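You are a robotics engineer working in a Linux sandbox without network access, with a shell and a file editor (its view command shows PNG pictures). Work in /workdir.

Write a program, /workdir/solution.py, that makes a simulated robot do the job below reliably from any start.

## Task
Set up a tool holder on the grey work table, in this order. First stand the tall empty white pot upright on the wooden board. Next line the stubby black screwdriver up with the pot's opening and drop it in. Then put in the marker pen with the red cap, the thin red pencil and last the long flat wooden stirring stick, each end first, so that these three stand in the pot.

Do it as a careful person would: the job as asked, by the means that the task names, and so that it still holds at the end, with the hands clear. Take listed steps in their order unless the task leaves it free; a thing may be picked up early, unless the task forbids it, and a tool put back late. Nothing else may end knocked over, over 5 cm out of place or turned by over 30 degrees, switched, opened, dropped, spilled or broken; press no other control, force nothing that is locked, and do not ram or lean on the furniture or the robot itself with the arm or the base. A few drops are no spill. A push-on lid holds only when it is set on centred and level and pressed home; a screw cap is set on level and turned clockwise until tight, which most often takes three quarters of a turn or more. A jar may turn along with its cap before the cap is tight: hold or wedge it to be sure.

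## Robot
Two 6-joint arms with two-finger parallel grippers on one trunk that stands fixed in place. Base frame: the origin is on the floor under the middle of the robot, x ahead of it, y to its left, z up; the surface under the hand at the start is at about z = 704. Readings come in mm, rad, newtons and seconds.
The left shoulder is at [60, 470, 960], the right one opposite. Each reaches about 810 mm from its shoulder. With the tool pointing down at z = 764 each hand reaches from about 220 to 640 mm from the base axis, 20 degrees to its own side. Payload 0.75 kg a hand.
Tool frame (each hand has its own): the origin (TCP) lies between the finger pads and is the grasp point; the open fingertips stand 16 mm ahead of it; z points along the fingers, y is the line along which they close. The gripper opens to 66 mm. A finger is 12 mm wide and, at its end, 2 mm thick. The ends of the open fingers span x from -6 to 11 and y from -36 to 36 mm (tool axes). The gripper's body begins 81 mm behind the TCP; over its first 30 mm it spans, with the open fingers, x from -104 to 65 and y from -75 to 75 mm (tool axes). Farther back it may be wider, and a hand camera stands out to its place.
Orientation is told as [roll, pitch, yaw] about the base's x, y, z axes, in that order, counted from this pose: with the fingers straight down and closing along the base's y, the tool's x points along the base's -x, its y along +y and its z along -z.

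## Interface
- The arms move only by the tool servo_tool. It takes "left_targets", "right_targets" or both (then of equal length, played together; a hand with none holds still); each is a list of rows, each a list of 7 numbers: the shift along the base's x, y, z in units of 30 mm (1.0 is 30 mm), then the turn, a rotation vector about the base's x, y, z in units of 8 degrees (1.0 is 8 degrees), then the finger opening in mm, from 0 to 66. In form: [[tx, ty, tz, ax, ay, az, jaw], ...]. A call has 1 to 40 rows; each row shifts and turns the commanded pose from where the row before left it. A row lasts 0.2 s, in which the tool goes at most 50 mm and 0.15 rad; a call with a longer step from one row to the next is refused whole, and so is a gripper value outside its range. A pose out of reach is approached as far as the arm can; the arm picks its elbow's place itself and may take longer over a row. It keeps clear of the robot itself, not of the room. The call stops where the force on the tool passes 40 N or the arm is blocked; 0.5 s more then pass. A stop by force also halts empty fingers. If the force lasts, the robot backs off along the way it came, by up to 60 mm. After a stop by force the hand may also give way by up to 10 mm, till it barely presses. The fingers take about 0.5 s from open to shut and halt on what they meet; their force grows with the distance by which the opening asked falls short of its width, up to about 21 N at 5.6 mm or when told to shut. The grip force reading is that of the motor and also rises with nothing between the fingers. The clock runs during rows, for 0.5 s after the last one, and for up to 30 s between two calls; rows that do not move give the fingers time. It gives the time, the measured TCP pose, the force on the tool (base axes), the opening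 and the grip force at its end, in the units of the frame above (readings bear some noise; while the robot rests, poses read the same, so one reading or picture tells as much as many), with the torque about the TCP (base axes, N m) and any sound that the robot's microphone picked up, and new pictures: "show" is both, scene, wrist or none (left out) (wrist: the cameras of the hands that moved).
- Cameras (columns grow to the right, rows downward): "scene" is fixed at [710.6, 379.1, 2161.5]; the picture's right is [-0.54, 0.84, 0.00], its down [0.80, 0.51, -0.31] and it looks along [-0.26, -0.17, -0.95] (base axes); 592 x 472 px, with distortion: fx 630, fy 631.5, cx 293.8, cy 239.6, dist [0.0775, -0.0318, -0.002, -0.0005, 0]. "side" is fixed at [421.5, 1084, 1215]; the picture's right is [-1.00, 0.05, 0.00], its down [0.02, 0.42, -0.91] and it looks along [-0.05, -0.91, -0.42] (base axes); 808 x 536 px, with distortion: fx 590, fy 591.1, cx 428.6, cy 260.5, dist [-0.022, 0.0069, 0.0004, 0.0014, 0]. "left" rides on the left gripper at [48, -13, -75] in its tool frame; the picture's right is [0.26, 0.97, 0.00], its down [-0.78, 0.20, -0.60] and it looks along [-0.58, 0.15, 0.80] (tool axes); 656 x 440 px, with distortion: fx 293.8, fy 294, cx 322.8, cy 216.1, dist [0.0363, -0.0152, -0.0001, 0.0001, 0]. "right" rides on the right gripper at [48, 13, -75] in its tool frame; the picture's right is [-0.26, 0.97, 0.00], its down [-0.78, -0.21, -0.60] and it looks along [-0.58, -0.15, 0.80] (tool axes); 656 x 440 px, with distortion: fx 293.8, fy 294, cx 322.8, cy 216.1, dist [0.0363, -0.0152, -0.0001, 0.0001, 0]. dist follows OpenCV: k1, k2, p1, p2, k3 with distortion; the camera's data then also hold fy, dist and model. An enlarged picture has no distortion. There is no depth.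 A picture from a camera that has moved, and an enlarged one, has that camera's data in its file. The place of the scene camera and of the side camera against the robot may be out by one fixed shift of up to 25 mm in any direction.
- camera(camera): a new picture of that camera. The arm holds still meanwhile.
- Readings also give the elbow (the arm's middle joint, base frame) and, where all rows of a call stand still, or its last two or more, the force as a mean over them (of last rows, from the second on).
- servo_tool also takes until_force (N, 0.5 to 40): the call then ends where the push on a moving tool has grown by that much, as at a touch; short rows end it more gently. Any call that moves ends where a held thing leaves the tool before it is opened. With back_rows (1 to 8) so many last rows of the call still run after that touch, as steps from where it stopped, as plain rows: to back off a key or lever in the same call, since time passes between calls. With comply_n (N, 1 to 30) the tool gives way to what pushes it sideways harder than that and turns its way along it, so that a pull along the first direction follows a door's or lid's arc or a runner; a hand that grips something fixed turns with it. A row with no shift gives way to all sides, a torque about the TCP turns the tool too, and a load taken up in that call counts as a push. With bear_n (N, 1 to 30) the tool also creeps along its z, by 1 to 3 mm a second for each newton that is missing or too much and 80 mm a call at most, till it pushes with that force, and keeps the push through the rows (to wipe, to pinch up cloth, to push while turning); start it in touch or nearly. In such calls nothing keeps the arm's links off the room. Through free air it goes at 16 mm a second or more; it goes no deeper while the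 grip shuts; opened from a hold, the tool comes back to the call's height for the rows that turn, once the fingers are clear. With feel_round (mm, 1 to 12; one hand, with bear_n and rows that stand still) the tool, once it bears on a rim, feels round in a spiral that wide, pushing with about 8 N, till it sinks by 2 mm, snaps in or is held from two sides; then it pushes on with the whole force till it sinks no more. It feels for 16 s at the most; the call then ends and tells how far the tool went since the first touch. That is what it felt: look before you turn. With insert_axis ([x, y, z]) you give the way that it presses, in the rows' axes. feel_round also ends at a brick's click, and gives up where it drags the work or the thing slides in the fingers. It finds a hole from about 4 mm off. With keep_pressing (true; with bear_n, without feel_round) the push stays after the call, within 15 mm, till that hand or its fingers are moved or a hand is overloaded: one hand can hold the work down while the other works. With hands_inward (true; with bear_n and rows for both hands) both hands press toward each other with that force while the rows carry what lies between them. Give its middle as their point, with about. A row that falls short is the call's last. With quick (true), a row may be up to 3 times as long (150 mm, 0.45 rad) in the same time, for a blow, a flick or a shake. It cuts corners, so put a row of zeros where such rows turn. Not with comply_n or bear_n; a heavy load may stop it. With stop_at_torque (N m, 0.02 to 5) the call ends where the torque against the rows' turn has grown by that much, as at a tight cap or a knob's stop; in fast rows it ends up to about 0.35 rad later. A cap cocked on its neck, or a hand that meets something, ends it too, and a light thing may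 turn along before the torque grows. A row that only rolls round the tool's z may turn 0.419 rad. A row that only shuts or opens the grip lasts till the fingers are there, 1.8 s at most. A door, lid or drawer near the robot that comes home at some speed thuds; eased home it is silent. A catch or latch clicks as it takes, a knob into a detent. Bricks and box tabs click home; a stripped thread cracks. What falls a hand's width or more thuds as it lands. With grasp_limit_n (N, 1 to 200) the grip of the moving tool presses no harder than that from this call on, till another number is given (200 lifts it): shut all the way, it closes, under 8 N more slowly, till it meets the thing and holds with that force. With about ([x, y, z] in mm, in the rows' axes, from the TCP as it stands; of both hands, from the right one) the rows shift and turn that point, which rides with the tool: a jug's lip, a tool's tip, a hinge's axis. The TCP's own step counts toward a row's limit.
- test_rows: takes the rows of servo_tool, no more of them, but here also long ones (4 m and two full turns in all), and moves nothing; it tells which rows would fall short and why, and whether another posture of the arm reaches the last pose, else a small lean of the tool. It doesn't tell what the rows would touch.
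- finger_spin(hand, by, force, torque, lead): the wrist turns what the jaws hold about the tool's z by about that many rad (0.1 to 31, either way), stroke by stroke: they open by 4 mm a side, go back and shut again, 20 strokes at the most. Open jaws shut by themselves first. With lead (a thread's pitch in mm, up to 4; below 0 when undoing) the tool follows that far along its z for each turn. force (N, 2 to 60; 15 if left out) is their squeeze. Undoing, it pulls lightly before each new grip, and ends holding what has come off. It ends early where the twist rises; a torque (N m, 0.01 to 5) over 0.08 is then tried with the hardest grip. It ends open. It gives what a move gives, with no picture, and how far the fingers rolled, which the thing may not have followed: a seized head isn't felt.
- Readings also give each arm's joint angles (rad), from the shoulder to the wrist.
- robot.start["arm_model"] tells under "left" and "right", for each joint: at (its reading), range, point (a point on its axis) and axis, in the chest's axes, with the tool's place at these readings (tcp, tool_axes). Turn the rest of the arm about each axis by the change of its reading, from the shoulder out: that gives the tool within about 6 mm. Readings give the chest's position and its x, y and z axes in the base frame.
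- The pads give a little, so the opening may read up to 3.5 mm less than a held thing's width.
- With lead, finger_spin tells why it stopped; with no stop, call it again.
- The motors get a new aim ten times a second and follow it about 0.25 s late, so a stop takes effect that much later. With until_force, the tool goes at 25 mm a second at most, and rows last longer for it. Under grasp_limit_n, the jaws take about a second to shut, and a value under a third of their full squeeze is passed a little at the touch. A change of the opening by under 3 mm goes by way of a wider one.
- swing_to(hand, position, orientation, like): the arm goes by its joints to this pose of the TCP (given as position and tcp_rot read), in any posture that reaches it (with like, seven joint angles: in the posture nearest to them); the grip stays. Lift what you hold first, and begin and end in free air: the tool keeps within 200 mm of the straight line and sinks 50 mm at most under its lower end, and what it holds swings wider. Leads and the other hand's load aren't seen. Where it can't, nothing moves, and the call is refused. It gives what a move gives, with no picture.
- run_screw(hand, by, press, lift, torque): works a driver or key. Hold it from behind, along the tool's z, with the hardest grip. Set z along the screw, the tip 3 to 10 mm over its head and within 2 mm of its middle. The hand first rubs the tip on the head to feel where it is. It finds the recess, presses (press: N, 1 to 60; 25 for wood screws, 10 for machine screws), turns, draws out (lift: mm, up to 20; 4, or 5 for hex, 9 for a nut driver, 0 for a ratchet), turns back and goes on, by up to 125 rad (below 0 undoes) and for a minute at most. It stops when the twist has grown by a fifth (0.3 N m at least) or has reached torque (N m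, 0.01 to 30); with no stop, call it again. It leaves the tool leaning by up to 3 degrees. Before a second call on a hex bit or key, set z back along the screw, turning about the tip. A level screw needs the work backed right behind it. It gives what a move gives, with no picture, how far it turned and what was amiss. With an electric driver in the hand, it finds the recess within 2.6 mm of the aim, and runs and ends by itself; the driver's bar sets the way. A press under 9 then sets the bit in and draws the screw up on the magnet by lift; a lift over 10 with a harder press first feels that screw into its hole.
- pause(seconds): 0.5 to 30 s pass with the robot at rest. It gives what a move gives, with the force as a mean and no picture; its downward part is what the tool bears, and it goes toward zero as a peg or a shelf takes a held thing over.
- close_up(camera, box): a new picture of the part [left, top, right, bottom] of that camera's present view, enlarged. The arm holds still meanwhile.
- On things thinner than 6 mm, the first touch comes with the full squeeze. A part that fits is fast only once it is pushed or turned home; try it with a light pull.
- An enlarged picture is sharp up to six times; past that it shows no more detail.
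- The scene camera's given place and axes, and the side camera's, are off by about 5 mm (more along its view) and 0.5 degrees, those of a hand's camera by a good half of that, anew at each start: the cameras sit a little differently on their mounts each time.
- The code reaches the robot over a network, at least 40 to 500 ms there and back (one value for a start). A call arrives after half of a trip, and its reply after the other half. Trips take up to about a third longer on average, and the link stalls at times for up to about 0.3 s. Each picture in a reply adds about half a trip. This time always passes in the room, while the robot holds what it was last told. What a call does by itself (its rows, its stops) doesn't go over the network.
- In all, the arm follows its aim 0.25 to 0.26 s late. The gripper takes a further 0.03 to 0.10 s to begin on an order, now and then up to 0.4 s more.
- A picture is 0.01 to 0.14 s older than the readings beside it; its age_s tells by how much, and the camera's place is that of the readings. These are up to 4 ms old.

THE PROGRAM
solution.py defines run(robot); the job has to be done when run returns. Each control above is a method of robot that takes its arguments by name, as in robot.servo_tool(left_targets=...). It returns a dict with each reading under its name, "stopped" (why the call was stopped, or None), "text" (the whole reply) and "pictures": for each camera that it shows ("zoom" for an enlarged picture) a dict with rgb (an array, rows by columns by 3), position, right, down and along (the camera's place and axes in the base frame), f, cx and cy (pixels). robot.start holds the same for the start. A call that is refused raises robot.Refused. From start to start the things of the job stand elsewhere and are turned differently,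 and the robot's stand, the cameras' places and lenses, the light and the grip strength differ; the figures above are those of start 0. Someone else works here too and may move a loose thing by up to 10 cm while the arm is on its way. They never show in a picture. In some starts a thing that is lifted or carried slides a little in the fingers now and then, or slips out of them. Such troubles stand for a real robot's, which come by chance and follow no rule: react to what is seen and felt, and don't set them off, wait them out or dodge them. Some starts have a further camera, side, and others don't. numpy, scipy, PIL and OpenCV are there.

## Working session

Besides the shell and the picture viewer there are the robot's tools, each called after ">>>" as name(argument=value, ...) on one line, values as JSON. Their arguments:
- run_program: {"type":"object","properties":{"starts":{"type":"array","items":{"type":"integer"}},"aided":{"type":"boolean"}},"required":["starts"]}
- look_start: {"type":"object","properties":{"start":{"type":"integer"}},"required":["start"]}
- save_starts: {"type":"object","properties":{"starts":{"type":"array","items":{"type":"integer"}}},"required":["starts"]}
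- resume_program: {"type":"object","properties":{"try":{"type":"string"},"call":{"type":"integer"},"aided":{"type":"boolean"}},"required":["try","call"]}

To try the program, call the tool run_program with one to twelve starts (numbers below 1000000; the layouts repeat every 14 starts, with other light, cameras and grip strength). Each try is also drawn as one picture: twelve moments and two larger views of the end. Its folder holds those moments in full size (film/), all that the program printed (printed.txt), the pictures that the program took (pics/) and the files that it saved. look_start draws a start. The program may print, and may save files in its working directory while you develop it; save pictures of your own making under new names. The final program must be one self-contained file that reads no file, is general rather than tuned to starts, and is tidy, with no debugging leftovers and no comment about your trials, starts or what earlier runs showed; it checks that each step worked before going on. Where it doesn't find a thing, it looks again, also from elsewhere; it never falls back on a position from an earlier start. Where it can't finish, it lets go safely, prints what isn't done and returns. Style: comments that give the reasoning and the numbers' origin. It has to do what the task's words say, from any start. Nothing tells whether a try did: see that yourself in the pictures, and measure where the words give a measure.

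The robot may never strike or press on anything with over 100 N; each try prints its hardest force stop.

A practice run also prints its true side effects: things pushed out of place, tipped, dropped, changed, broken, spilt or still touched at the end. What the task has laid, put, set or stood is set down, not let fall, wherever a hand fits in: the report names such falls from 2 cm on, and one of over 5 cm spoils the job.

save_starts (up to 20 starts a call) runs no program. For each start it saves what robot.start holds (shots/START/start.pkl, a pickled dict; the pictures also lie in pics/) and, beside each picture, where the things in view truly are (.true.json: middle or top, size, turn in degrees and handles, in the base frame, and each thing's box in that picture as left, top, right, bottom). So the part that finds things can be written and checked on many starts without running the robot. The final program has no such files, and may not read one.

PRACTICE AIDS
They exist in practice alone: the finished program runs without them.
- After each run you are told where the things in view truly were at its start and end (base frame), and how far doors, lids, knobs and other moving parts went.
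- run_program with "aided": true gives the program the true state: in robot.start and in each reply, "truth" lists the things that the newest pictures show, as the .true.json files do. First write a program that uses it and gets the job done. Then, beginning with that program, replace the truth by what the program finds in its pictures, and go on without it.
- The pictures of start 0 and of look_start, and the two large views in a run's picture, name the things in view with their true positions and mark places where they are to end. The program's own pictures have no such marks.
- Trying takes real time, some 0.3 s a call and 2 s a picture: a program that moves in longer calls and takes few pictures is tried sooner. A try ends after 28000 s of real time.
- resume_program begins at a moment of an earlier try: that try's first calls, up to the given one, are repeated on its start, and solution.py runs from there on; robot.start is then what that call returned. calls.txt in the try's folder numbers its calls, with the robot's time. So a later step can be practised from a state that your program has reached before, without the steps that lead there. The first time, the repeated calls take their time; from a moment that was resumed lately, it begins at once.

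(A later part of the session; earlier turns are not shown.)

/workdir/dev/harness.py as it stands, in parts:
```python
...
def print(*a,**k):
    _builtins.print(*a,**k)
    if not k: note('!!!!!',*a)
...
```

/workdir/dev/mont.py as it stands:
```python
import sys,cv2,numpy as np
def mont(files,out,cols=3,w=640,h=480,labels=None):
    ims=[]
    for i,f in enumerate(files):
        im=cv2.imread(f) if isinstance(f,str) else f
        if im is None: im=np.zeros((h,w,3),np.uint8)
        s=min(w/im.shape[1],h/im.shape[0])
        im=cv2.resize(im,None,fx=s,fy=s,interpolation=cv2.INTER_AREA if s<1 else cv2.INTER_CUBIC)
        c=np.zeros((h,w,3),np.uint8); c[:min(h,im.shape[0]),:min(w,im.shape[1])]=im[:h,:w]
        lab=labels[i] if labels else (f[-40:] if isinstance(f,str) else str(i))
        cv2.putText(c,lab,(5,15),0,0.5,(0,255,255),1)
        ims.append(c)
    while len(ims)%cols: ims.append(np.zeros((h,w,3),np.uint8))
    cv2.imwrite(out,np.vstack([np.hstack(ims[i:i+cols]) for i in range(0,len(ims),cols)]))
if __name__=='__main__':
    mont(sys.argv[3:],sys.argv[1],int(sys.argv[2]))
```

>>> run_program(starts=[126,127,128,129,130,131,132,133,134,136,137,149])

```text
start 126: the program ran to its end; ended at 410 s after 350 calls; force stops 0; side effects: none; picture: runs/047_start126/film.png
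truly, at the start (base frame, mm): mixing pot middle [526.0, 339.0, 769.0], turned 16.0 degrees; sample board middle [458.0, 29.0, 710.0], turned -172.0 degrees; stubby screwdriver middle [353.0, -187.0, 720.0], turned -175.0 degrees; marker pen middle [364.0, -133.0, 713.0], turned 176.0 degrees; pencil middle [505.0, -195.0, 708.0], turned -170.0 degrees; stirring stick middle [466.0, 543.0, 708.0], turned -21.0 degrees
truly, at the end (base frame, mm): mixing pot middle [477.0, 34.0, 781.0], turned 23.0 degrees; sample board middle [458.0, 29.0, 710.0], turned -172.0 degrees; stubby screwdriver middle [482.0, 29.0, 733.0], turned -168.0 degrees; marker pen middle [480.0, 73.0, 787.0], turned 84.0 degrees; pencil middle [450.0, -8.0, 805.0], turned -117.0 degrees; stirring stick middle [431.0, 68.0, 839.0], turned -32.0 degrees; lifter lever middle [408.0, -700.0, 766.0], turned to 48.0 degrees (shut 48.0, open 0.0); suction lifter middle [430.0, -700.0, 760.0], turned -90.0 degrees
truly, parts that move: lifter lever turns from 48 (shut) to 0 (open) degrees: 48 at the start, 48 to 48 on the way, 48 at the end

start 127: the program ran to its end; ended at 643 s after 482 calls; force stops 0; side effects: none; picture: runs/047_start127/film.png
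truly, at the start (base frame, mm): mixing pot middle [471.0, 279.0, 769.0], turned -174.0 degrees; sample board middle [389.0, 36.0, 710.0], turned 98.0 degrees; stubby screwdriver middle [377.0, -335.0, 720.0], turned 61.0 degrees; marker pen middle [430.0, -120.0, 713.0], turned 0.0 degrees; pencil middle [512.0, -280.0, 708.0], turned -144.0 degrees; stirring stick middle [519.0, 475.0, 708.0], turned 123.0 degrees
truly, at the end (base frame, mm): mixing pot middle [399.0, 26.0, 781.0], turned -171.0 degrees; sample board middle [389.0, 36.0, 710.0], turned 98.0 degrees; stubby screwdriver middle [400.0, 22.0, 736.0], turned 121.0 degrees; marker pen middle [409.0, 66.0, 787.0], turned -109.0 degrees; pencil middle [357.0, -2.0, 804.0], turned -130.0 degrees; stirring stick middle [456.0, 22.0, 839.0], turned -11.0 degrees; lifter lever middle [408.0, -700.0, 766.0], turned to 48.0 degrees (shut 48.0, open 0.0); suction lifter middle [430.0, -700.0, 760.0], turned -90.0 degrees
truly, parts that move: lifter lever turns from 48 (shut) to 0 (open) degrees: 48 at the start, 48 to 48 on the way, 48 at the end
Setback while putting in the screwdriver: stopped (right hand): the held thing left the tool; the commanded pose is now the measured one
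Setback while putting in the marker: the marker is not where it was
Setback while putting in the marker: stopped in row 2 (right hand): the held thing left the tool; the commanded pose is now the measured one

start 128: the program ran to its end; ended at 521 s after 380 calls; force stops 0; side effects: none; picture: runs/047_start128/film.png
truly, at the start (base frame, mm): mixing pot middle [365.0, 486.0, 769.0], turned 38.0 degrees; sample board middle [381.0, 100.0, 710.0], turned 66.0 degrees; stubby screwdriver middle [510.0, -226.0, 720.0], turned -4.0 degrees; marker pen middle [402.0, -93.0, 713.0], turned -14.0 degrees; pencil middle [307.0, -186.0, 708.0], turned 24.0 degrees; stirring stick middle [393.0, 610.0, 708.0], turned 2.0 degrees
truly, at the end (base frame, mm): mixing pot middle [387.0, 114.0, 781.0], turned 38.0 degrees; sample board middle [381.0, 100.0, 710.0], turned 66.0 degrees; stubby screwdriver middle [369.0, 116.0, 732.0], turned -101.0 degrees; marker pen middle [423.0, 122.0, 787.0], turned -165.0 degrees; pencil middle [384.0, 61.0, 805.0], turned -90.0 degrees; stirring stick middle [340.0, 84.0, 839.0], turned -137.0 degrees; lifter lever middle [358.0, -600.0, 766.0], turned to 48.0 degrees (shut 48.0, open 0.0); suction lifter middle [380.0, -600.0, 760.0], turned -90.0 degrees
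truly, parts that move: lifter lever turns from 48 (shut) to 0 (open) degrees: 48 at the start, 48 to 48 on the way, 48 at the end
Setback while putting in the stick: the stick is not where it was

start 129: the program ran to its end; ended at 453 s after 331 calls; force stops 0; side effects: none; picture: runs/047_start129/film.png
truly, at the start (base frame, mm): mixing pot middle [403.0, 213.0, 769.0], turned -82.0 degrees; sample board middle [415.0, -41.0, 710.0], turned 16.0 degrees; stubby screwdriver middle [451.0, -349.0, 720.0], turned -22.0 degrees; marker pen middle [585.0, -186.0, 713.0], turned 77.0 degrees; pencil middle [427.0, -245.0, 708.0], turned 144.0 degrees; stirring stick middle [438.0, 470.0, 708.0], turned -101.0 degrees
truly, at the end (base frame, mm): mixing pot middle [407.0, -44.0, 781.0], turned -80.0 degrees; sample board middle [415.0, -41.0, 710.0], turned 16.0 degrees; stubby screwdriver middle [403.0, -50.0, 736.0], turned -1.0 degrees; marker pen middle [417.0, 0.0, 788.0], turned -115.0 degrees; pencil middle [442.0, -79.0, 804.0], turned 134.0 degrees; stirring stick middle [397.0, -100.0, 840.0], turned 88.0 degrees; lifter lever middle [408.0, -650.0, 766.0], turned to 48.0 degrees (shut 48.0, open 0.0); suction lifter middle [430.0, -650.0, 760.0], turned -90.0 degrees
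truly, parts that move: lifter lever turns from 48 (shut) to 0 (open) degrees: 48 at the start, 48 to 48 on the way, 48 at the end

start 130: the program ran to its end; ended at 364 s after 305 calls; force stops 0; side effects: none; picture: runs/047_start130/film.png
truly, at the start (base frame, mm): mixing pot middle [333.0, 179.0, 769.0], turned -178.0 degrees; sample board middle [381.0, -52.0, 710.0], turned 147.0 degrees; stubby screwdriver middle [312.0, -480.0, 720.0], turned -143.0 degrees; marker pen middle [509.0, -245.0, 713.0], turned 21.0 degrees; pencil middle [476.0, -419.0, 708.0], turned -69.0 degrees; stirring stick middle [439.0, 316.0, 708.0], turned -164.0 degrees
truly, at the end (base frame, mm): mixing pot middle [371.0, -45.0, 781.0], turned -177.0 degrees; sample board middle [381.0, -52.0, 710.0], turned 147.0 degrees; stubby screwdriver middle [365.0, -45.0, 736.0], turned -29.0 degrees; marker pen middle [407.0, -23.0, 788.0], turned -156.0 degrees; pencil middle [345.0, -90.0, 805.0], turned 59.0 degrees; stirring stick middle [379.0, -100.0, 835.0], turned -84.0 degrees
truly, parts that move: lifter lever turns from 48 (shut) to 0 (open) degrees: 48 at the start, 48 to 48 on the way, 48 at the end

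start 131: the program ran to its end; ended at 379 s after 308 calls; force stops 0; side effects: none; picture: runs/047_start131/film.png
truly, at the start (base frame, mm): mixing pot middle [431.0, 372.0, 769.0], turned 57.0 degrees; sample board middle [465.0, 92.0, 710.0], turned -28.0 degrees; stubby screwdriver middle [465.0, -342.0, 720.0], turned -4.0 degrees; marker pen middle [380.0, -97.0, 713.0], turned 156.0 degrees; pencil middle [446.0, -285.0, 708.0], turned 175.0 degrees; stirring stick middle [397.0, 521.0, 708.0], turned 6.0 degrees
truly, at the end (base frame, mm): mixing pot middle [460.0, 86.0, 781.0], turned 50.0 degrees; sample board middle [465.0, 92.0, 710.0], turned -28.0 degrees; stubby screwdriver middle [459.0, 97.0, 737.0], turned -180.0 degrees; marker pen middle [449.0, 50.0, 787.0], turned -100.0 degrees; pencil middle [505.0, 59.0, 805.0], turned -34.0 degrees; stirring stick middle [407.0, 70.0, 839.0], turned -152.0 degrees; lifter lever middle [408.0, -700.0, 766.0], turned to 48.0 degrees (shut 48.0, open 0.0); suction lifter middle [430.0, -700.0, 760.0], turned -90.0 degrees
truly, parts that move: lifter lever turns from 48 (shut) to 0 (open) degrees: 48 at the start, 48 to 48 on the way, 48 at the end

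start 132: the program ran to its end; ended at 447 s after 355 calls; force stops 0; side effects: none; picture: runs/047_start132/film.png
truly, at the start (base frame, mm): mixing pot middle [486.0, 91.0, 769.0], turned 78.0 degrees; sample board middle [407.0, -137.0, 710.0], turned 2.0 degrees; stubby screwdriver middle [476.0, -505.0, 720.0], turned -133.0 degrees; marker pen middle [555.0, -293.0, 713.0], turned 162.0 degrees; pencil middle [361.0, -325.0, 708.0], turned -144.0 degrees; stirring stick middle [482.0, 283.0, 708.0], turned 10.0 degrees
truly, at the end (base frame, mm): mixing pot middle [399.0, -125.0, 781.0], turned 82.0 degrees; sample board middle [407.0, -137.0, 710.0], turned 2.0 degrees; stubby screwdriver middle [394.0, -124.0, 736.0], turned -26.0 degrees; marker pen middle [436.0, -116.0, 787.0], turned 12.0 degrees; pencil middle [402.0, -178.0, 805.0], turned -97.0 degrees; stirring stick middle [399.0, -69.0, 840.0], turned -105.0 degrees; lifter lever middle [409.0, -650.0, 766.0], turned to 48.0 degrees (shut 48.0, open 0.0); suction lifter middle [430.0, -650.0, 760.0], turned -90.0 degrees
truly, parts that move: lifter lever turns from 48 (shut) to 0 (open) degrees: 48 at the start, 48 to 48 on the way, 48 at the end
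Setback while putting in the screwdriver: the screwdriver is not where it was

start 133: the program ran to its end; ended at 441 s after 350 calls; force stops 0; side effects: none; picture: runs/047_start133/film.png
truly, at the start (base frame, mm): mixing pot middle [418.0, 339.0, 769.0], turned 97.0 degrees; sample board middle [345.0, 134.0, 710.0], turned 170.0 degrees; stubby screwdriver middle [305.0, -129.0, 720.0], turned -103.0 degrees; marker pen middle [389.0, -24.0, 713.0], turned 171.0 degrees; pencil middle [474.0, -193.0, 708.0], turned -103.0 degrees; stirring stick middle [359.0, 495.0, 708.0], turned -11.0 degrees
truly, at the end (base frame, mm): mixing pot middle [341.0, 129.0, 781.0], turned 101.0 degrees; sample board middle [345.0, 134.0, 710.0], turned 170.0 degrees; stubby screwdriver middle [338.0, 128.0, 736.0], turned 9.0 degrees; marker pen middle [364.0, 162.0, 787.0], turned 54.0 degrees; pencil middle [334.0, 118.0, 787.0], turned -176.0 degrees; stirring stick middle [338.0, 72.0, 840.0], turned -105.0 degrees; lifter lever middle [358.0, -600.0, 766.0], turned to 48.0 degrees (shut 48.0, open 0.0); suction lifter middle [380.0, -600.0, 760.0], turned -90.0 degrees
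truly, parts that move: lifter lever turns from 48 (shut) to 0 (open) degrees: 48 at the start, 48 to 48 on the way, 48 at the end

start 134: the program ran to its end; ended at 530 s after 345 calls; force stops 0; side effects: none; picture: runs/047_start134/film.png
truly, at the start (base frame, mm): mixing pot middle [427.0, 238.0, 769.0], turned 2.0 degrees; sample board middle [550.0, 37.0, 710.0], turned -12.0 degrees; stubby screwdriver middle [390.0, -435.0, 720.0], turned 63.0 degrees; marker pen middle [458.0, -258.0, 713.0], turned 177.0 degrees; pencil middle [463.0, -198.0, 708.0], turned 5.0 degrees; stirring stick middle [550.0, 337.0, 708.0], turned -1.0 degrees
truly, at the end (base frame, mm): mixing pot middle [557.0, 36.0, 781.0], turned 5.0 degrees; sample board middle [550.0, 37.0, 710.0], turned -12.0 degrees; stubby screwdriver middle [561.0, 34.0, 734.0], turned 152.0 degrees; marker pen middle [522.0, 18.0, 786.0], turned -128.0 degrees; pencil middle [551.0, -16.0, 805.0], turned 75.0 degrees; stirring stick middle [569.0, 90.0, 840.0], turned -90.0 degrees; lifter lever middle [459.0, -700.0, 766.0], turned to 48.0 degrees (shut 48.0, open 0.0); suction lifter middle [480.0, -700.0, 760.0], turned -90.0 degrees
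truly, parts that move: lifter lever turns from 48 (shut) to 0 (open) degrees: 48 at the start, 48 to 48 on the way, 48 at the end

start 136: the program ran to its end; ended at 455 s after 290 calls; force stops 0; side effects: none; picture: runs/047_start136/film.png
truly, at the start (base frame, mm): mixing pot middle [378.0, 102.0, 769.0], turned 111.0 degrees; sample board middle [388.0, -146.0, 710.0], turned -76.0 degrees; stubby screwdriver middle [491.0, -536.0, 720.0], turned 80.0 degrees; marker pen middle [418.0, -383.0, 713.0], turned 0.0 degrees; pencil middle [384.0, -516.0, 708.0], turned -43.0 degrees; stirring stick middle [473.0, 360.0, 708.0], turned 116.0 degrees
truly, at the end (base frame, mm): mixing pot middle [378.0, -141.0, 781.0], turned 109.0 degrees; sample board middle [388.0, -146.0, 710.0], turned -76.0 degrees; stubby screwdriver middle [374.0, -138.0, 736.0], turned -35.0 degrees; marker pen middle [424.0, -127.0, 788.0], turned -175.0 degrees; pencil middle [341.0, -177.0, 805.0], turned 44.0 degrees; stirring stick middle [392.0, -85.0, 839.0], turned -105.0 degrees; lifter lever middle [358.0, -650.0, 766.0], turned to 48.0 degrees (shut 48.0, open 0.0); suction lifter middle [380.0, -650.0, 760.0], turned -90.0 degrees
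truly, parts that move: lifter lever turns from 48 (shut) to 0 (open) degrees: 48 at the start, 48 to 48 on the way, 48 at the end

start 137: the program ran to its end; ended at 399 s after 314 calls; force stops 0; side effects: none; picture: runs/047_start137/film.png
truly, at the start (base frame, mm): mixing pot middle [386.0, 234.0, 769.0], turned -111.0 degrees; sample board middle [384.0, -40.0, 710.0], turned -22.0 degrees; stubby screwdriver middle [485.0, -446.0, 720.0], turned 116.0 degrees; marker pen middle [315.0, -263.0, 713.0], turned 98.0 degrees; pencil middle [522.0, -279.0, 708.0], turned 76.0 degrees; stirring stick middle [453.0, 461.0, 708.0], turned 38.0 degrees
truly, at the end (base frame, mm): mixing pot middle [382.0, -38.0, 781.0], turned -109.0 degrees; sample board middle [384.0, -40.0, 710.0], turned -22.0 degrees; stubby screwdriver middle [380.0, -31.0, 737.0], turned -18.0 degrees; marker pen middle [402.0, -68.0, 786.0], turned 123.0 degrees; pencil middle [337.0, -64.0, 805.0], turned 17.0 degrees; stirring stick middle [411.0, 12.0, 839.0], turned -122.0 degrees; lifter lever middle [359.0, -600.0, 766.0], turned to 48.0 degrees (shut 48.0, open 0.0); suction lifter middle [380.0, -600.0, 760.0], turned -90.0 degrees
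truly, parts that move: lifter lever turns from 48 (shut) to 0 (open) degrees: 48 at the start, 48 to 48 on the way, 48 at the end
Setback while putting in the marker: the marker is not where it was

start 149: the program ran to its end; ended at 412 s after 352 calls; force stops 0; side effects: none; picture: runs/047_start149/film.png
truly, at the start (base frame, mm): mixing pot middle [460.0, 213.0, 769.0], turned -131.0 degrees; sample board middle [442.0, -13.0, 710.0], turned 4.0 degrees; stubby screwdriver middle [335.0, -377.0, 720.0], turned -41.0 degrees; marker pen middle [554.0, -194.0, 713.0], turned -61.0 degrees; pencil middle [365.0, -202.0, 708.0], turned -49.0 degrees; stirring stick middle [411.0, 364.0, 708.0], turned -8.0 degrees
truly, at the end (base frame, mm): mixing pot middle [439.0, -13.0, 781.0], turned -127.0 degrees; sample board middle [442.0, -13.0, 710.0], turned 4.0 degrees; stubby screwdriver middle [433.0, -16.0, 736.0], turned -23.0 degrees; marker pen middle [468.0, 13.0, 787.0], turned 44.0 degrees; pencil middle [409.0, -56.0, 805.0], turned 45.0 degrees; stirring stick middle [463.0, -65.0, 839.0], turned -72.0 degrees
truly, parts that move: lifter lever turns from 48 (shut) to 0 (open) degrees: 48 at the start, 48 to 48 on the way, 48 at the end
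```

```bash
cd /workdir; python3 - <<'E'
import sys,glob,cv2; sys.path.insert(0,'dev')
from mont import mont
R=sorted(glob.glob('runs/047_*'))
mont([sorted(glob.glob(r+'/pics/*.png'))[-1] for r in R],'/tmp/end047.png',4,480,322,[r[5:] for r in R])
fs=sorted(glob.glob('runs/047_start133/pics/*.png'))[-12:]
mont(fs,'/tmp/m133.png',4,480,340,[f[-14:] for f in fs])
E
```

```text
(no output)
```

View /tmp/end047.png

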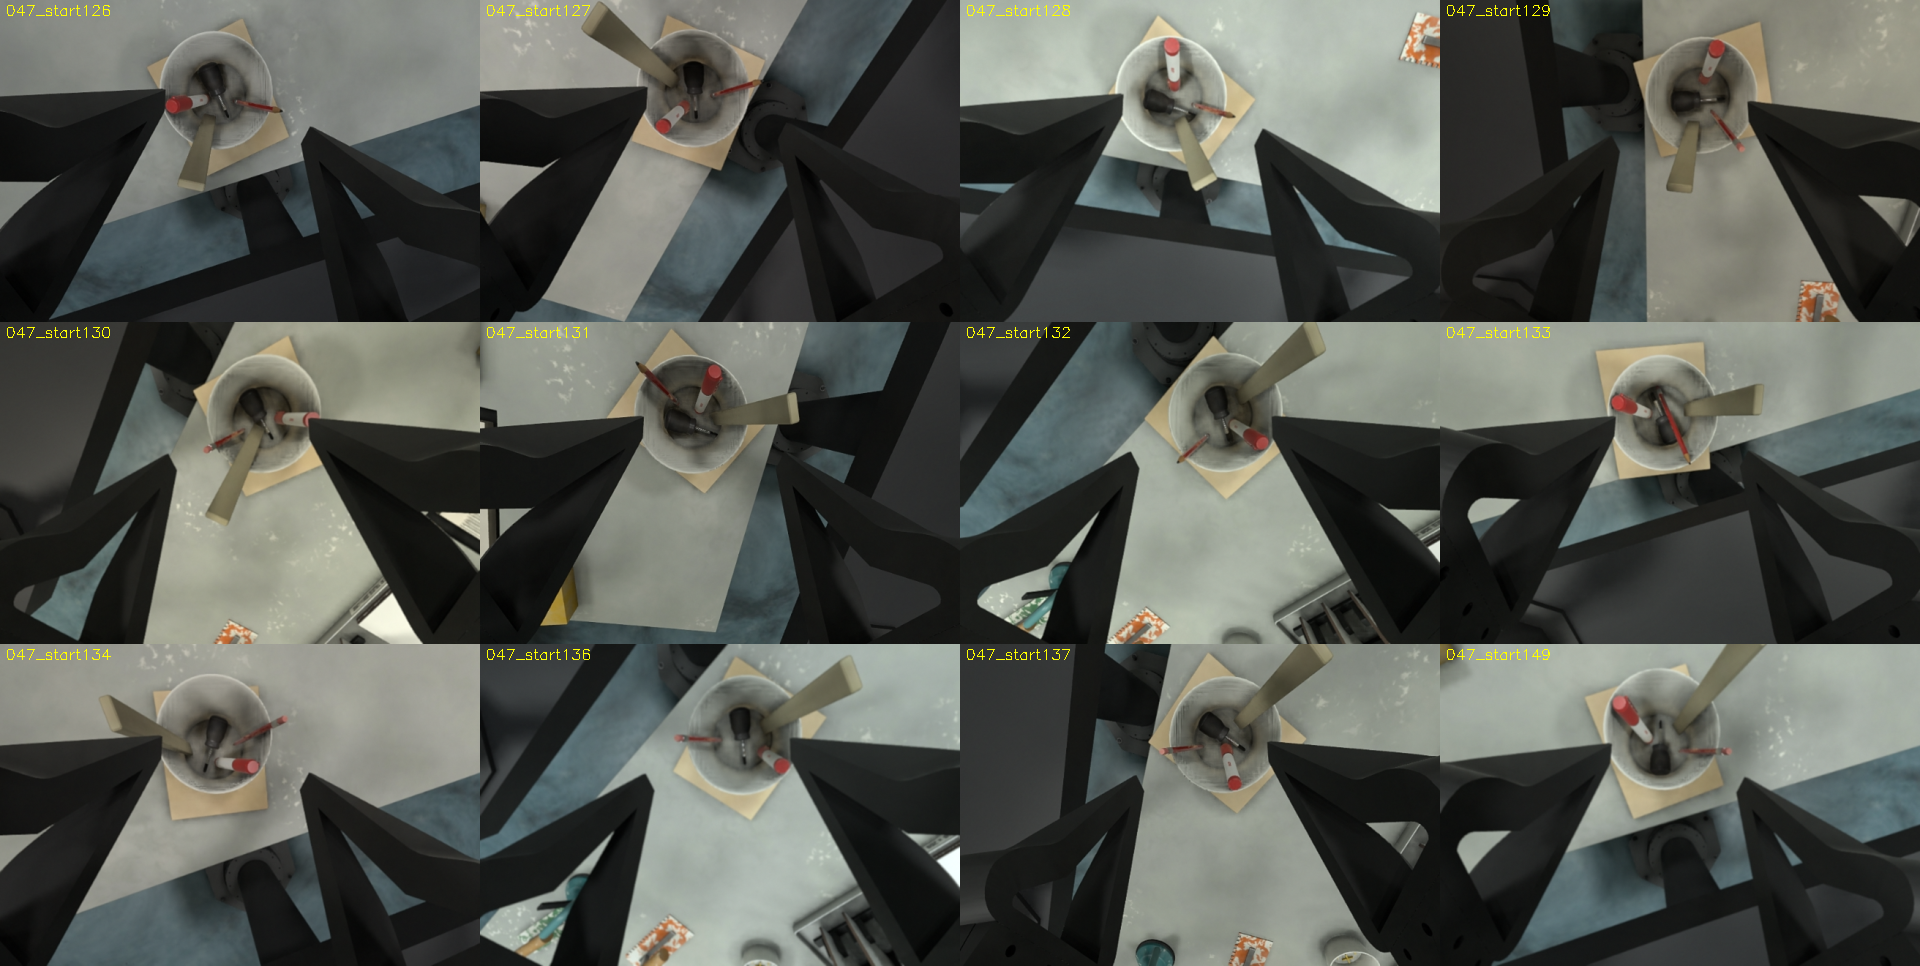

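View /tmp/m133.png

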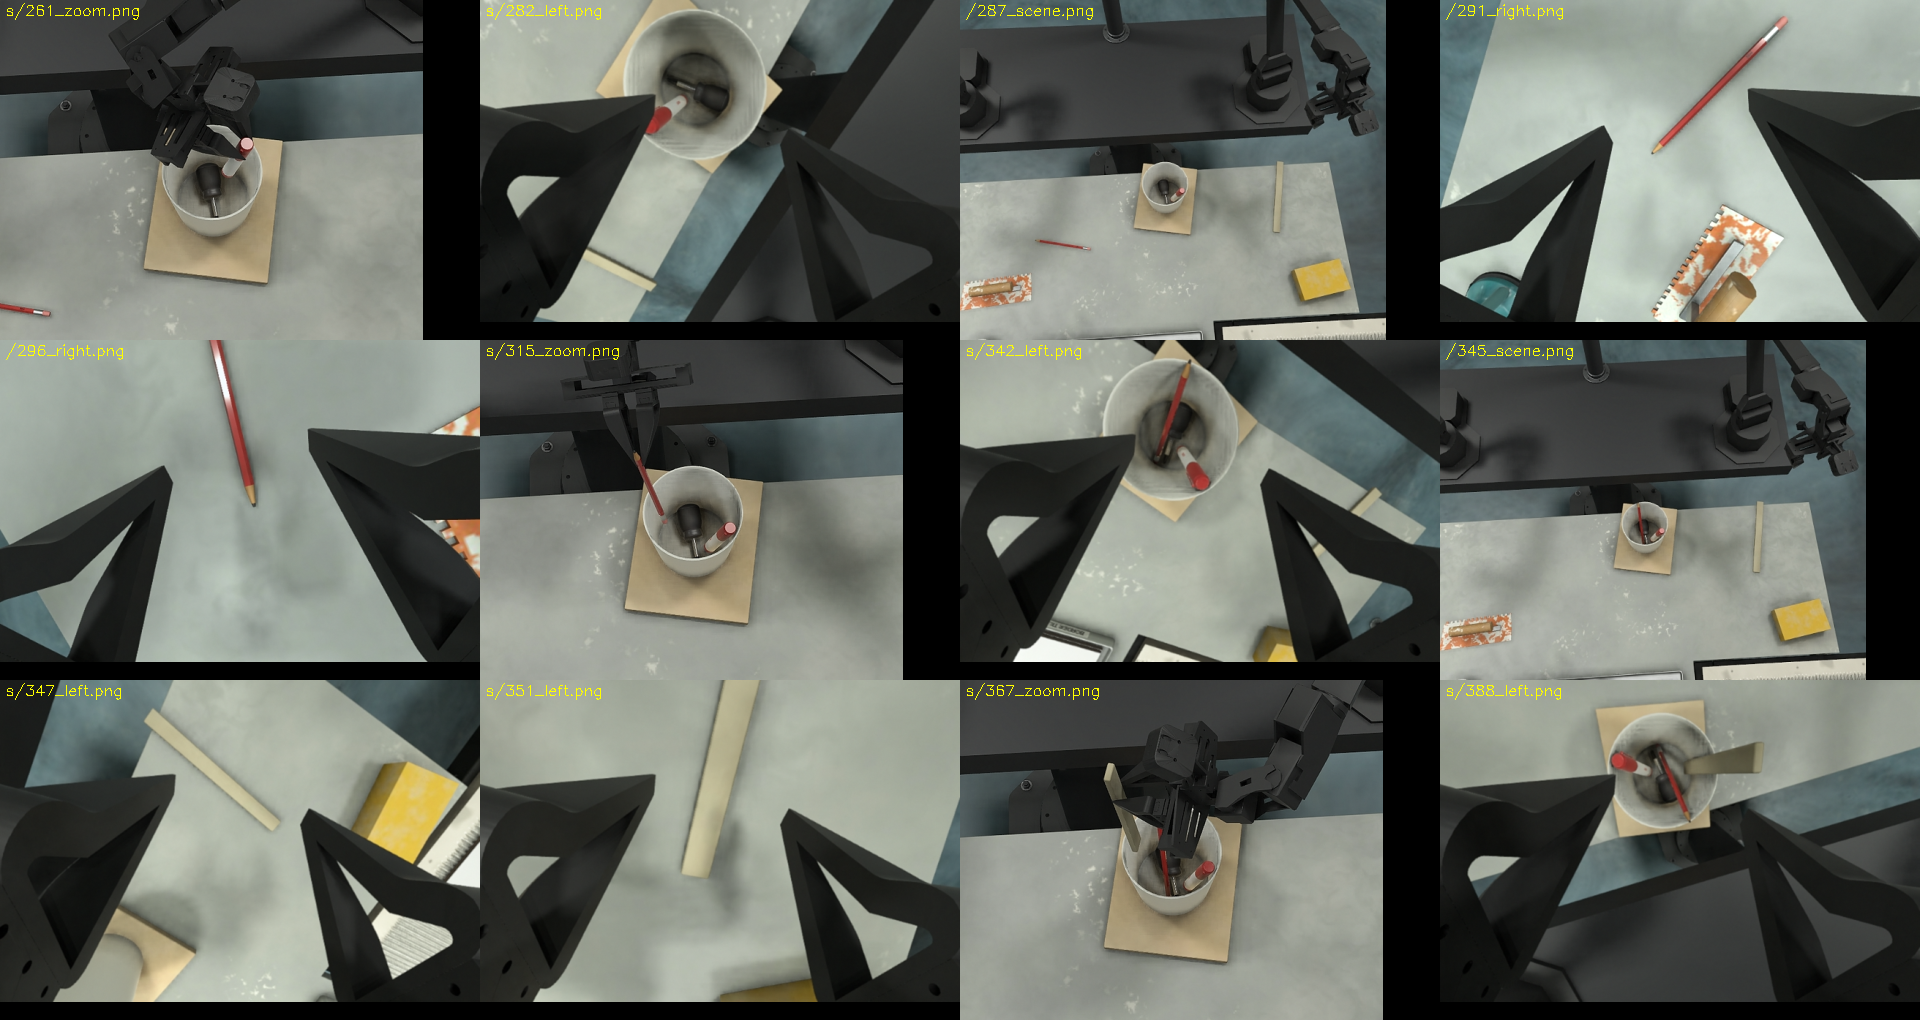

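>>> run_program(starts=[138,139,140,141,142,143,144,145,146,147,148,163])

```text
start 138: the program ran to its end; ended at 385 s after 315 calls; force stops 0; side effects: none; picture: runs/048_start138/film.png
truly, at the start (base frame, mm): mixing pot middle [424.0, 144.0, 769.0], turned -7.0 degrees; sample board middle [462.0, -81.0, 710.0], turned -18.0 degrees; stubby screwdriver middle [424.0, -487.0, 720.0], turned 55.0 degrees; marker pen middle [332.0, -227.0, 713.0], turned -180.0 degrees; pencil middle [351.0, -327.0, 708.0], turned 13.0 degrees; stirring stick middle [325.0, 360.0, 708.0], turned 57.0 degrees
truly, at the end (base frame, mm): mixing pot middle [478.0, -61.0, 781.0], turned 26.0 degrees; sample board middle [462.0, -81.0, 710.0], turned -18.0 degrees; stubby screwdriver middle [481.0, -57.0, 736.0], turned -164.0 degrees; marker pen middle [466.0, -21.0, 788.0], turned -77.0 degrees; pencil middle [451.0, -107.0, 805.0], turned -115.0 degrees; stirring stick middle [500.0, -113.0, 838.0], turned -67.0 degrees; lifter lever middle [359.0, -650.0, 766.0], turned to 48.0 degrees (shut 48.0, open 0.0); suction lifter middle [380.0, -650.0, 760.0], turned -90.0 degrees
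truly, parts that move: lifter lever turns from 48 (shut) to 0 (open) degrees: 48 at the start, 48 to 48 on the way, 48 at the end
Setback while putting in the marker: the marker is not where it was

start 139: the program ran to its end; ended at 476 s after 319 calls; force stops 0; side effects: none; picture: runs/048_start139/film.png
truly, at the start (base frame, mm): mixing pot middle [375.0, 244.0, 769.0], turned -174.0 degrees; sample board middle [400.0, 47.0, 710.0], turned 173.0 degrees; stubby screwdriver middle [352.0, -345.0, 720.0], turned -113.0 degrees; marker pen middle [355.0, -146.0, 713.0], turned -47.0 degrees; pencil middle [343.0, -235.0, 708.0], turned -8.0 degrees; stirring stick middle [458.0, 413.0, 708.0], turned 29.0 degrees
truly, at the end (base frame, mm): mixing pot middle [389.0, 50.0, 781.0], turned -171.0 degrees; sample board middle [400.0, 47.0, 710.0], turned 173.0 degrees; stubby screwdriver middle [382.0, 45.0, 736.0], turned -24.0 degrees; marker pen middle [413.0, 78.0, 787.0], turned -135.0 degrees; pencil middle [376.0, 0.0, 805.0], turned -109.0 degrees; stirring stick middle [423.0, 7.0, 839.0], turned 141.0 degrees; lifter lever middle [358.0, -600.0, 766.0], turned to 48.0 degrees (shut 48.0, open 0.0); suction lifter middle [380.0, -600.0, 760.0], turned -90.0 degrees
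truly, parts that move: lifter lever turns from 48 (shut) to 0 (open) degrees: 48 at the start, 48 to 48 on the way, 48 at the end
Setback while putting in the screwdriver: the screwdriver is not where it was

start 140: the program ran to its end; ended at 398 s after 341 calls; force stops 0; side effects: none; picture: runs/048_start140/film.png
truly, at the start (base frame, mm): mixing pot middle [526.0, 339.0, 769.0], turned 16.0 degrees; sample board middle [458.0, 29.0, 710.0], turned -172.0 degrees; stubby screwdriver middle [353.0, -187.0, 720.0], turned -175.0 degrees; marker pen middle [364.0, -133.0, 713.0], turned 176.0 degrees; pencil middle [505.0, -195.0, 708.0], turned -170.0 degrees; stirring stick middle [466.0, 543.0, 708.0], turned -21.0 degrees
truly, at the end (base frame, mm): mixing pot middle [466.0, 42.0, 781.0], turned 18.0 degrees; sample board middle [458.0, 29.0, 710.0], turned -172.0 degrees; stubby screwdriver middle [465.0, 45.0, 734.0], turned -139.0 degrees; marker pen middle [456.0, 81.0, 787.0], turned 99.0 degrees; pencil middle [463.0, -10.0, 805.0], turned -87.0 degrees; stirring stick middle [516.0, 15.0, 838.0], turned 158.0 degrees; lifter lever middle [409.0, -700.0, 766.0], turned to 48.0 degrees (shut 48.0, open 0.0); suction lifter middle [430.0, -700.0, 760.0], turned -90.0 degrees
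truly, parts that move: lifter lever turns from 48 (shut) to 0 (open) degrees: 48 at the start, 48 to 48 on the way, 48 at the end

start 141: the program ran to its end; ended at 503 s after 340 calls; force stops 0; side effects: none; picture: runs/048_start141/film.png
truly, at the start (base frame, mm): mixing pot middle [471.0, 279.0, 769.0], turned -174.0 degrees; sample board middle [389.0, 36.0, 710.0], turned 98.0 degrees; stubby screwdriver middle [377.0, -335.0, 720.0], turned 61.0 degrees; marker pen middle [430.0, -120.0, 713.0], turned 0.0 degrees; pencil middle [512.0, -280.0, 708.0], turned -144.0 degrees; stirring stick middle [519.0, 475.0, 708.0], turned 123.0 degrees
truly, at the end (base frame, mm): mixing pot middle [395.0, 51.0, 781.0], turned -170.0 degrees; sample board middle [389.0, 36.0, 710.0], turned 98.0 degrees; stubby screwdriver middle [403.0, 46.0, 736.0], turned -136.0 degrees; marker pen middle [379.0, 76.0, 787.0], turned 101.0 degrees; pencil middle [346.0, 37.0, 805.0], turned -167.0 degrees; stirring stick middle [406.0, -5.0, 837.0], turned -80.0 degrees; lifter lever middle [408.0, -700.0, 766.0], turned to 48.0 degrees (shut 48.0, open 0.0); suction lifter middle [430.0, -700.0, 760.0], turned -90.0 degrees
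truly, parts that move: lifter lever turns from 48 (shut) to 0 (open) degrees: 48 at the start, 48 to 48 on the way, 48 at the end
Setback while putting in the pencil: stopped (right hand): the held thing left the tool; the commanded pose is now the measured one

start 142: the program ran to its end; ended at 355 s after 310 calls; force stops 0; side effects: none; picture: runs/048_start142/film.png
truly, at the start (base frame, mm): mixing pot middle [365.0, 486.0, 769.0], turned 38.0 degrees; sample board middle [381.0, 100.0, 710.0], turned 66.0 degrees; stubby screwdriver middle [510.0, -226.0, 720.0], turned -4.0 degrees; marker pen middle [402.0, -93.0, 713.0], turned -14.0 degrees; pencil middle [307.0, -186.0, 708.0], turned 24.0 degrees; stirring stick middle [393.0, 610.0, 708.0], turned 2.0 degrees; tiling sponge middle [630.0, 575.0, 727.0]
truly, at the end (base frame, mm): mixing pot middle [387.0, 96.0, 781.0], turned 37.0 degrees; sample board middle [381.0, 100.0, 710.0], turned 66.0 degrees; stubby screwdriver middle [387.0, 92.0, 733.0], turned 112.0 degrees; marker pen middle [415.0, 127.0, 787.0], turned 41.0 degrees; pencil middle [342.0, 69.0, 805.0], turned -147.0 degrees; stirring stick middle [336.0, 124.0, 838.0], turned -27.0 degrees; lifter lever middle [358.0, -600.0, 766.0], turned to 48.0 degrees (shut 48.0, open 0.0); suction lifter middle [380.0, -600.0, 760.0], turned -90.0 degrees
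truly, parts that move: lifter lever turns from 48 (shut) to 0 (open) degrees: 48 at the start, 48 to 48 on the way, 48 at the end

start 143: the program ran to its end; ended at 569 s after 389 calls; force stops 0; side effects: none; picture: runs/048_start143/film.png
truly, at the start (base frame, mm): mixing pot middle [403.0, 213.0, 769.0], turned -82.0 degrees; sample board middle [415.0, -41.0, 710.0], turned 16.0 degrees; stubby screwdriver middle [451.0, -349.0, 720.0], turned -22.0 degrees; marker pen middle [585.0, -186.0, 713.0], turned 77.0 degrees; pencil middle [427.0, -245.0, 708.0], turned 144.0 degrees; stirring stick middle [438.0, 470.0, 708.0], turned -101.0 degrees
truly, at the end (base frame, mm): mixing pot middle [406.0, -38.0, 781.0], turned -79.0 degrees; sample board middle [415.0, -41.0, 710.0], turned 16.0 degrees; stubby screwdriver middle [400.0, -40.0, 734.0], turned -13.0 degrees; marker pen middle [432.0, -8.0, 787.0], turned -137.0 degrees; pencil middle [381.0, -82.0, 804.0], turned 61.0 degrees; stirring stick middle [429.0, -87.0, 833.0], turned 113.0 degrees; lifter lever middle [408.0, -650.0, 766.0], turned to 48.0 degrees (shut 48.0, open 0.0); suction lifter middle [430.0, -650.0, 760.0], turned -90.0 degrees
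truly, parts that move: lifter lever turns from 48 (shut) to 0 (open) degrees: 48 at the start, 48 to 48 on the way, 48 at the end
Setback while putting in the screwdriver: the screwdriver is not where it was
Setback while putting in the screwdriver: stopped in row 9 (right hand): the held thing left the tool; the commanded pose is now the measured one

start 144: the program ran to its end; ended at 411 s after 324 calls; force stops 1, the hardest at 40 N; side effects: none; picture: runs/048_start144/film.png
truly, at the start (base frame, mm): mixing pot middle [333.0, 179.0, 769.0], turned -178.0 degrees; sample board middle [381.0, -52.0, 710.0], turned 147.0 degrees; stubby screwdriver middle [312.0, -480.0, 720.0], turned -143.0 degrees; marker pen middle [509.0, -245.0, 713.0], turned 21.0 degrees; pencil middle [476.0, -419.0, 708.0], turned -69.0 degrees; stirring stick middle [439.0, 316.0, 708.0], turned -164.0 degrees
truly, at the end (base frame, mm): mixing pot middle [382.0, -49.0, 781.0], turned -176.0 degrees; sample board middle [381.0, -52.0, 710.0], turned 147.0 degrees; stubby screwdriver middle [375.0, -53.0, 736.0], turned -33.0 degrees; marker pen middle [411.0, -30.0, 786.0], turned -156.0 degrees; pencil middle [358.0, -96.0, 805.0], turned 58.0 degrees; stirring stick middle [380.0, 8.0, 838.0], turned 94.0 degrees
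truly, parts that move: lifter lever turns from 48 (shut) to 0 (open) degrees: 48 at the start, 48 to 48 on the way, 48 at the end
Setback while putting in the marker: the fingers missed the marker

start 145: the program ran to its end; ended at 405 s after 312 calls; force stops 0; side effects: none; picture: runs/048_start145/film.png
truly, at the start (base frame, mm): mixing pot middle [431.0, 372.0, 769.0], turned 57.0 degrees; sample board middle [465.0, 92.0, 710.0], turned -28.0 degrees; stubby screwdriver middle [465.0, -342.0, 720.0], turned -4.0 degrees; marker pen middle [380.0, -97.0, 713.0], turned 156.0 degrees; pencil middle [446.0, -285.0, 708.0], turned 175.0 degrees; stirring stick middle [397.0, 521.0, 708.0], turned 7.0 degrees
truly, at the end (base frame, mm): mixing pot middle [464.0, 105.0, 781.0], turned 60.0 degrees; sample board middle [465.0, 92.0, 710.0], turned -28.0 degrees; stubby screwdriver middle [461.0, 110.0, 732.0], turned -59.0 degrees; marker pen middle [442.0, 71.0, 787.0], turned -118.0 degrees; pencil middle [514.0, 91.0, 805.0], turned 168.0 degrees; stirring stick middle [506.0, 143.0, 839.0], turned 32.0 degrees; lifter lever middle [409.0, -700.0, 766.0], turned to 48.0 degrees (shut 48.0, open 0.0); suction lifter middle [430.0, -700.0, 760.0], turned -90.0 degrees
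truly, parts that move: lifter lever turns from 48 (shut) to 0 (open) degrees: 48 at the start, 48 to 48 on the way, 48 at the end

start 146: the program ran to its end; ended at 549 s after 358 calls; force stops 0; side effects: none; picture: runs/048_start146/film.png
truly, at the start (base frame, mm): mixing pot middle [486.0, 91.0, 769.0], turned 78.0 degrees; sample board middle [407.0, -137.0, 710.0], turned 2.0 degrees; stubby screwdriver middle [476.0, -505.0, 720.0], turned -134.0 degrees; marker pen middle [555.0, -293.0, 713.0], turned 162.0 degrees; pencil middle [361.0, -325.0, 708.0], turned -144.0 degrees; stirring stick middle [482.0, 283.0, 708.0], turned 10.0 degrees
truly, at the end (base frame, mm): mixing pot middle [406.0, -132.0, 781.0], turned 86.0 degrees; sample board middle [407.0, -137.0, 710.0], turned 2.0 degrees; stubby screwdriver middle [410.0, -135.0, 736.0], turned 115.0 degrees; marker pen middle [367.0, -122.0, 787.0], turned 166.0 degrees; pencil middle [431.0, -86.0, 805.0], turned -125.0 degrees; stirring stick middle [389.0, -184.0, 835.0], turned 92.0 degrees; lifter lever middle [408.0, -650.0, 766.0], turned to 48.0 degrees (shut 48.0, open 0.0); suction lifter middle [430.0, -650.0, 760.0], turned -90.0 degrees
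truly, parts that move: lifter lever turns from 48 (shut) to 0 (open) degrees: 48 at the start, 48 to 48 on the way, 48 at the end
Setback while putting in the pencil: the pencil is not where it was

start 147: the program ran to its end; ended at 477 s after 363 calls; force stops 0; side effects: none; picture: runs/048_start147/film.png
truly, at the start (base frame, mm): mixing pot middle [418.0, 339.0, 769.0], turned 97.0 degrees; sample board middle [345.0, 134.0, 710.0], turned 170.0 degrees; stubby screwdriver middle [305.0, -129.0, 720.0], turned -103.0 degrees; marker pen middle [389.0, -24.0, 713.0], turned 171.0 degrees; pencil middle [474.0, -193.0, 708.0], turned -103.0 degrees; stirring stick middle [359.0, 495.0, 708.0], turned -11.0 degrees
truly, at the end (base frame, mm): mixing pot middle [335.0, 127.0, 781.0], turned 100.0 degrees; sample board middle [345.0, 134.0, 710.0], turned 170.0 degrees; stubby screwdriver middle [332.0, 126.0, 736.0], turned 13.0 degrees; marker pen middle [356.0, 160.0, 787.0], turned 60.0 degrees; pencil middle [329.0, 76.0, 805.0], turned -83.0 degrees; stirring stick middle [386.0, 103.0, 839.0], turned -16.0 degrees; lifter lever middle [358.0, -600.0, 766.0], turned to 48.0 degrees (shut 48.0, open 0.0); suction lifter middle [380.0, -600.0, 760.0], turned -90.0 degrees
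truly, parts that move: lifter lever turns from 48 (shut) to 0 (open) degrees: 48 at the start, 48 to 48 on the way, 48 at the end
Setback while standing the pot on the board: the pot is not where it was

start 148: the program ran to its end; ended at 548 s after 344 calls; force stops 0; side effects: none; picture: runs/048_start148/film.png
truly, at the start (base frame, mm): mixing pot middle [427.0, 238.0, 769.0], turned 2.0 degrees; sample board middle [550.0, 37.0, 710.0], turned -12.0 degrees; stubby screwdriver middle [390.0, -435.0, 720.0], turned 63.0 degrees; marker pen middle [458.0, -258.0, 713.0], turned 177.0 degrees; pencil middle [463.0, -198.0, 708.0], turned 5.0 degrees; stirring stick middle [550.0, 337.0, 708.0], turned -1.0 degrees
truly, at the end (base frame, mm): mixing pot middle [551.0, 52.0, 781.0], turned 5.0 degrees; sample board middle [550.0, 37.0, 710.0], turned -12.0 degrees; stubby screwdriver middle [548.0, 57.0, 732.0], turned -59.0 degrees; marker pen middle [540.0, 12.0, 787.0], turned -105.0 degrees; pencil middle [498.0, 50.0, 805.0], turned -1.0 degrees; stirring stick middle [605.0, 55.0, 835.0], turned 168.0 degrees; lifter lever middle [459.0, -700.0, 766.0], turned to 48.0 degrees (shut 48.0, open 0.0); suction lifter middle [480.0, -700.0, 760.0], turned -90.0 degrees
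truly, parts that move: lifter lever turns from 48 (shut) to 0 (open) degrees: 48 at the start, 48 to 48 on the way, 48 at the end
Setback while putting in the stick: stopped in row 1 (left hand): the held thing left the tool; the commanded pose is now the measured one

start 163: the program ran to its end; ended at 509 s after 425 calls; force stops 0; side effects: none; picture: runs/048_start163/film.png
truly, at the start (base frame, mm): mixing pot middle [460.0, 213.0, 769.0], turned -131.0 degrees; sample board middle [442.0, -13.0, 710.0], turned 4.0 degrees; stubby screwdriver middle [335.0, -377.0, 720.0], turned -41.0 degrees; marker pen middle [554.0, -194.0, 713.0], turned -62.0 degrees; pencil middle [365.0, -202.0, 708.0], turned -49.0 degrees; stirring stick middle [411.0, 364.0, 708.0], turned -8.0 degrees
truly, at the end (base frame, mm): mixing pot middle [471.0, 15.0, 781.0], turned -114.0 degrees; sample board middle [442.0, -13.0, 710.0], turned 4.0 degrees; stubby screwdriver middle [481.0, 31.0, 736.0], turned -27.0 degrees; marker pen middle [502.0, 0.0, 786.0], turned 166.0 degrees; pencil middle [425.0, -12.0, 805.0], turned 29.0 degrees; stirring stick middle [470.0, -43.0, 839.0], turned -77.0 degrees
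truly, parts that move: lifter lever turns from 48 (shut) to 0 (open) degrees: 48 at the start, 48 to 48 on the way, 48 at the end
Setback while putting in the marker: the marker is not where it was
Setback while putting in the marker: the marker met something on its way down
```

```bash
cd /workdir; python3 - <<'E'
import sys,glob,cv2; sys.path.insert(0,'dev')
from mont import mont
R=sorted(glob.glob('runs/048_*'))
mont([sorted(glob.glob(r+'/pics/*.png'))[-1] for r in R],'/tmp/end048.png',4,480,322,[r[5:] for r in R])
for s in (163,144,138):
    print(s,[f.split('/')[-1][:-4] for f in sorted(glob.glob('runs/048_start%d/pics/*.png'%s))][18:])
E
```

```text
163 ['068_zoom', '069_scene', '074_left', '080_left', '097_zoom', '114_left', '119_scene', '122_right', '127_right', '145_zoom', '171_right', '176_scene', '180_right', '184_right', '188_scene', '192_right', '197_right', '233_scene', '237_right', '240_right', '262_zoom', '292_scene', '296_left', '303_right', '308_right', '314_right', '338_zoom', '362_right', '366_scene', '370_right', '375_right', '393_zoom', '413_right', '417_scene', '420_left', '423_left', '440_zoom', '464_left']
144 ['066_zoom', '067_scene', '071_left', '077_left', '093_zoom', '110_left', '114_scene', '117_right', '121_right', '141_zoom', '167_right', '171_scene', '175_right', '183_right', '200_scene', '204_right', '210_right', '229_zoom', '251_right', '255_scene', '259_right', '264_right', '280_zoom', '302_right', '306_scene', '309_left', '314_left', '333_zoom', '359_right']
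138 ['065_zoom', '066_scene', '071_left', '078_left', '095_zoom', '119_right', '123_scene', '126_right', '133_right', '153_zoom', '174_right', '179_scene', '182_right', '185_right', '190_scene', '193_right', '196_right', '214_zoom', '238_right', '242_scene', '245_right', '248_right', '264_zoom', '289_right', '293_scene', '296_left', '299_left', '319_zoom', '348_right']
```

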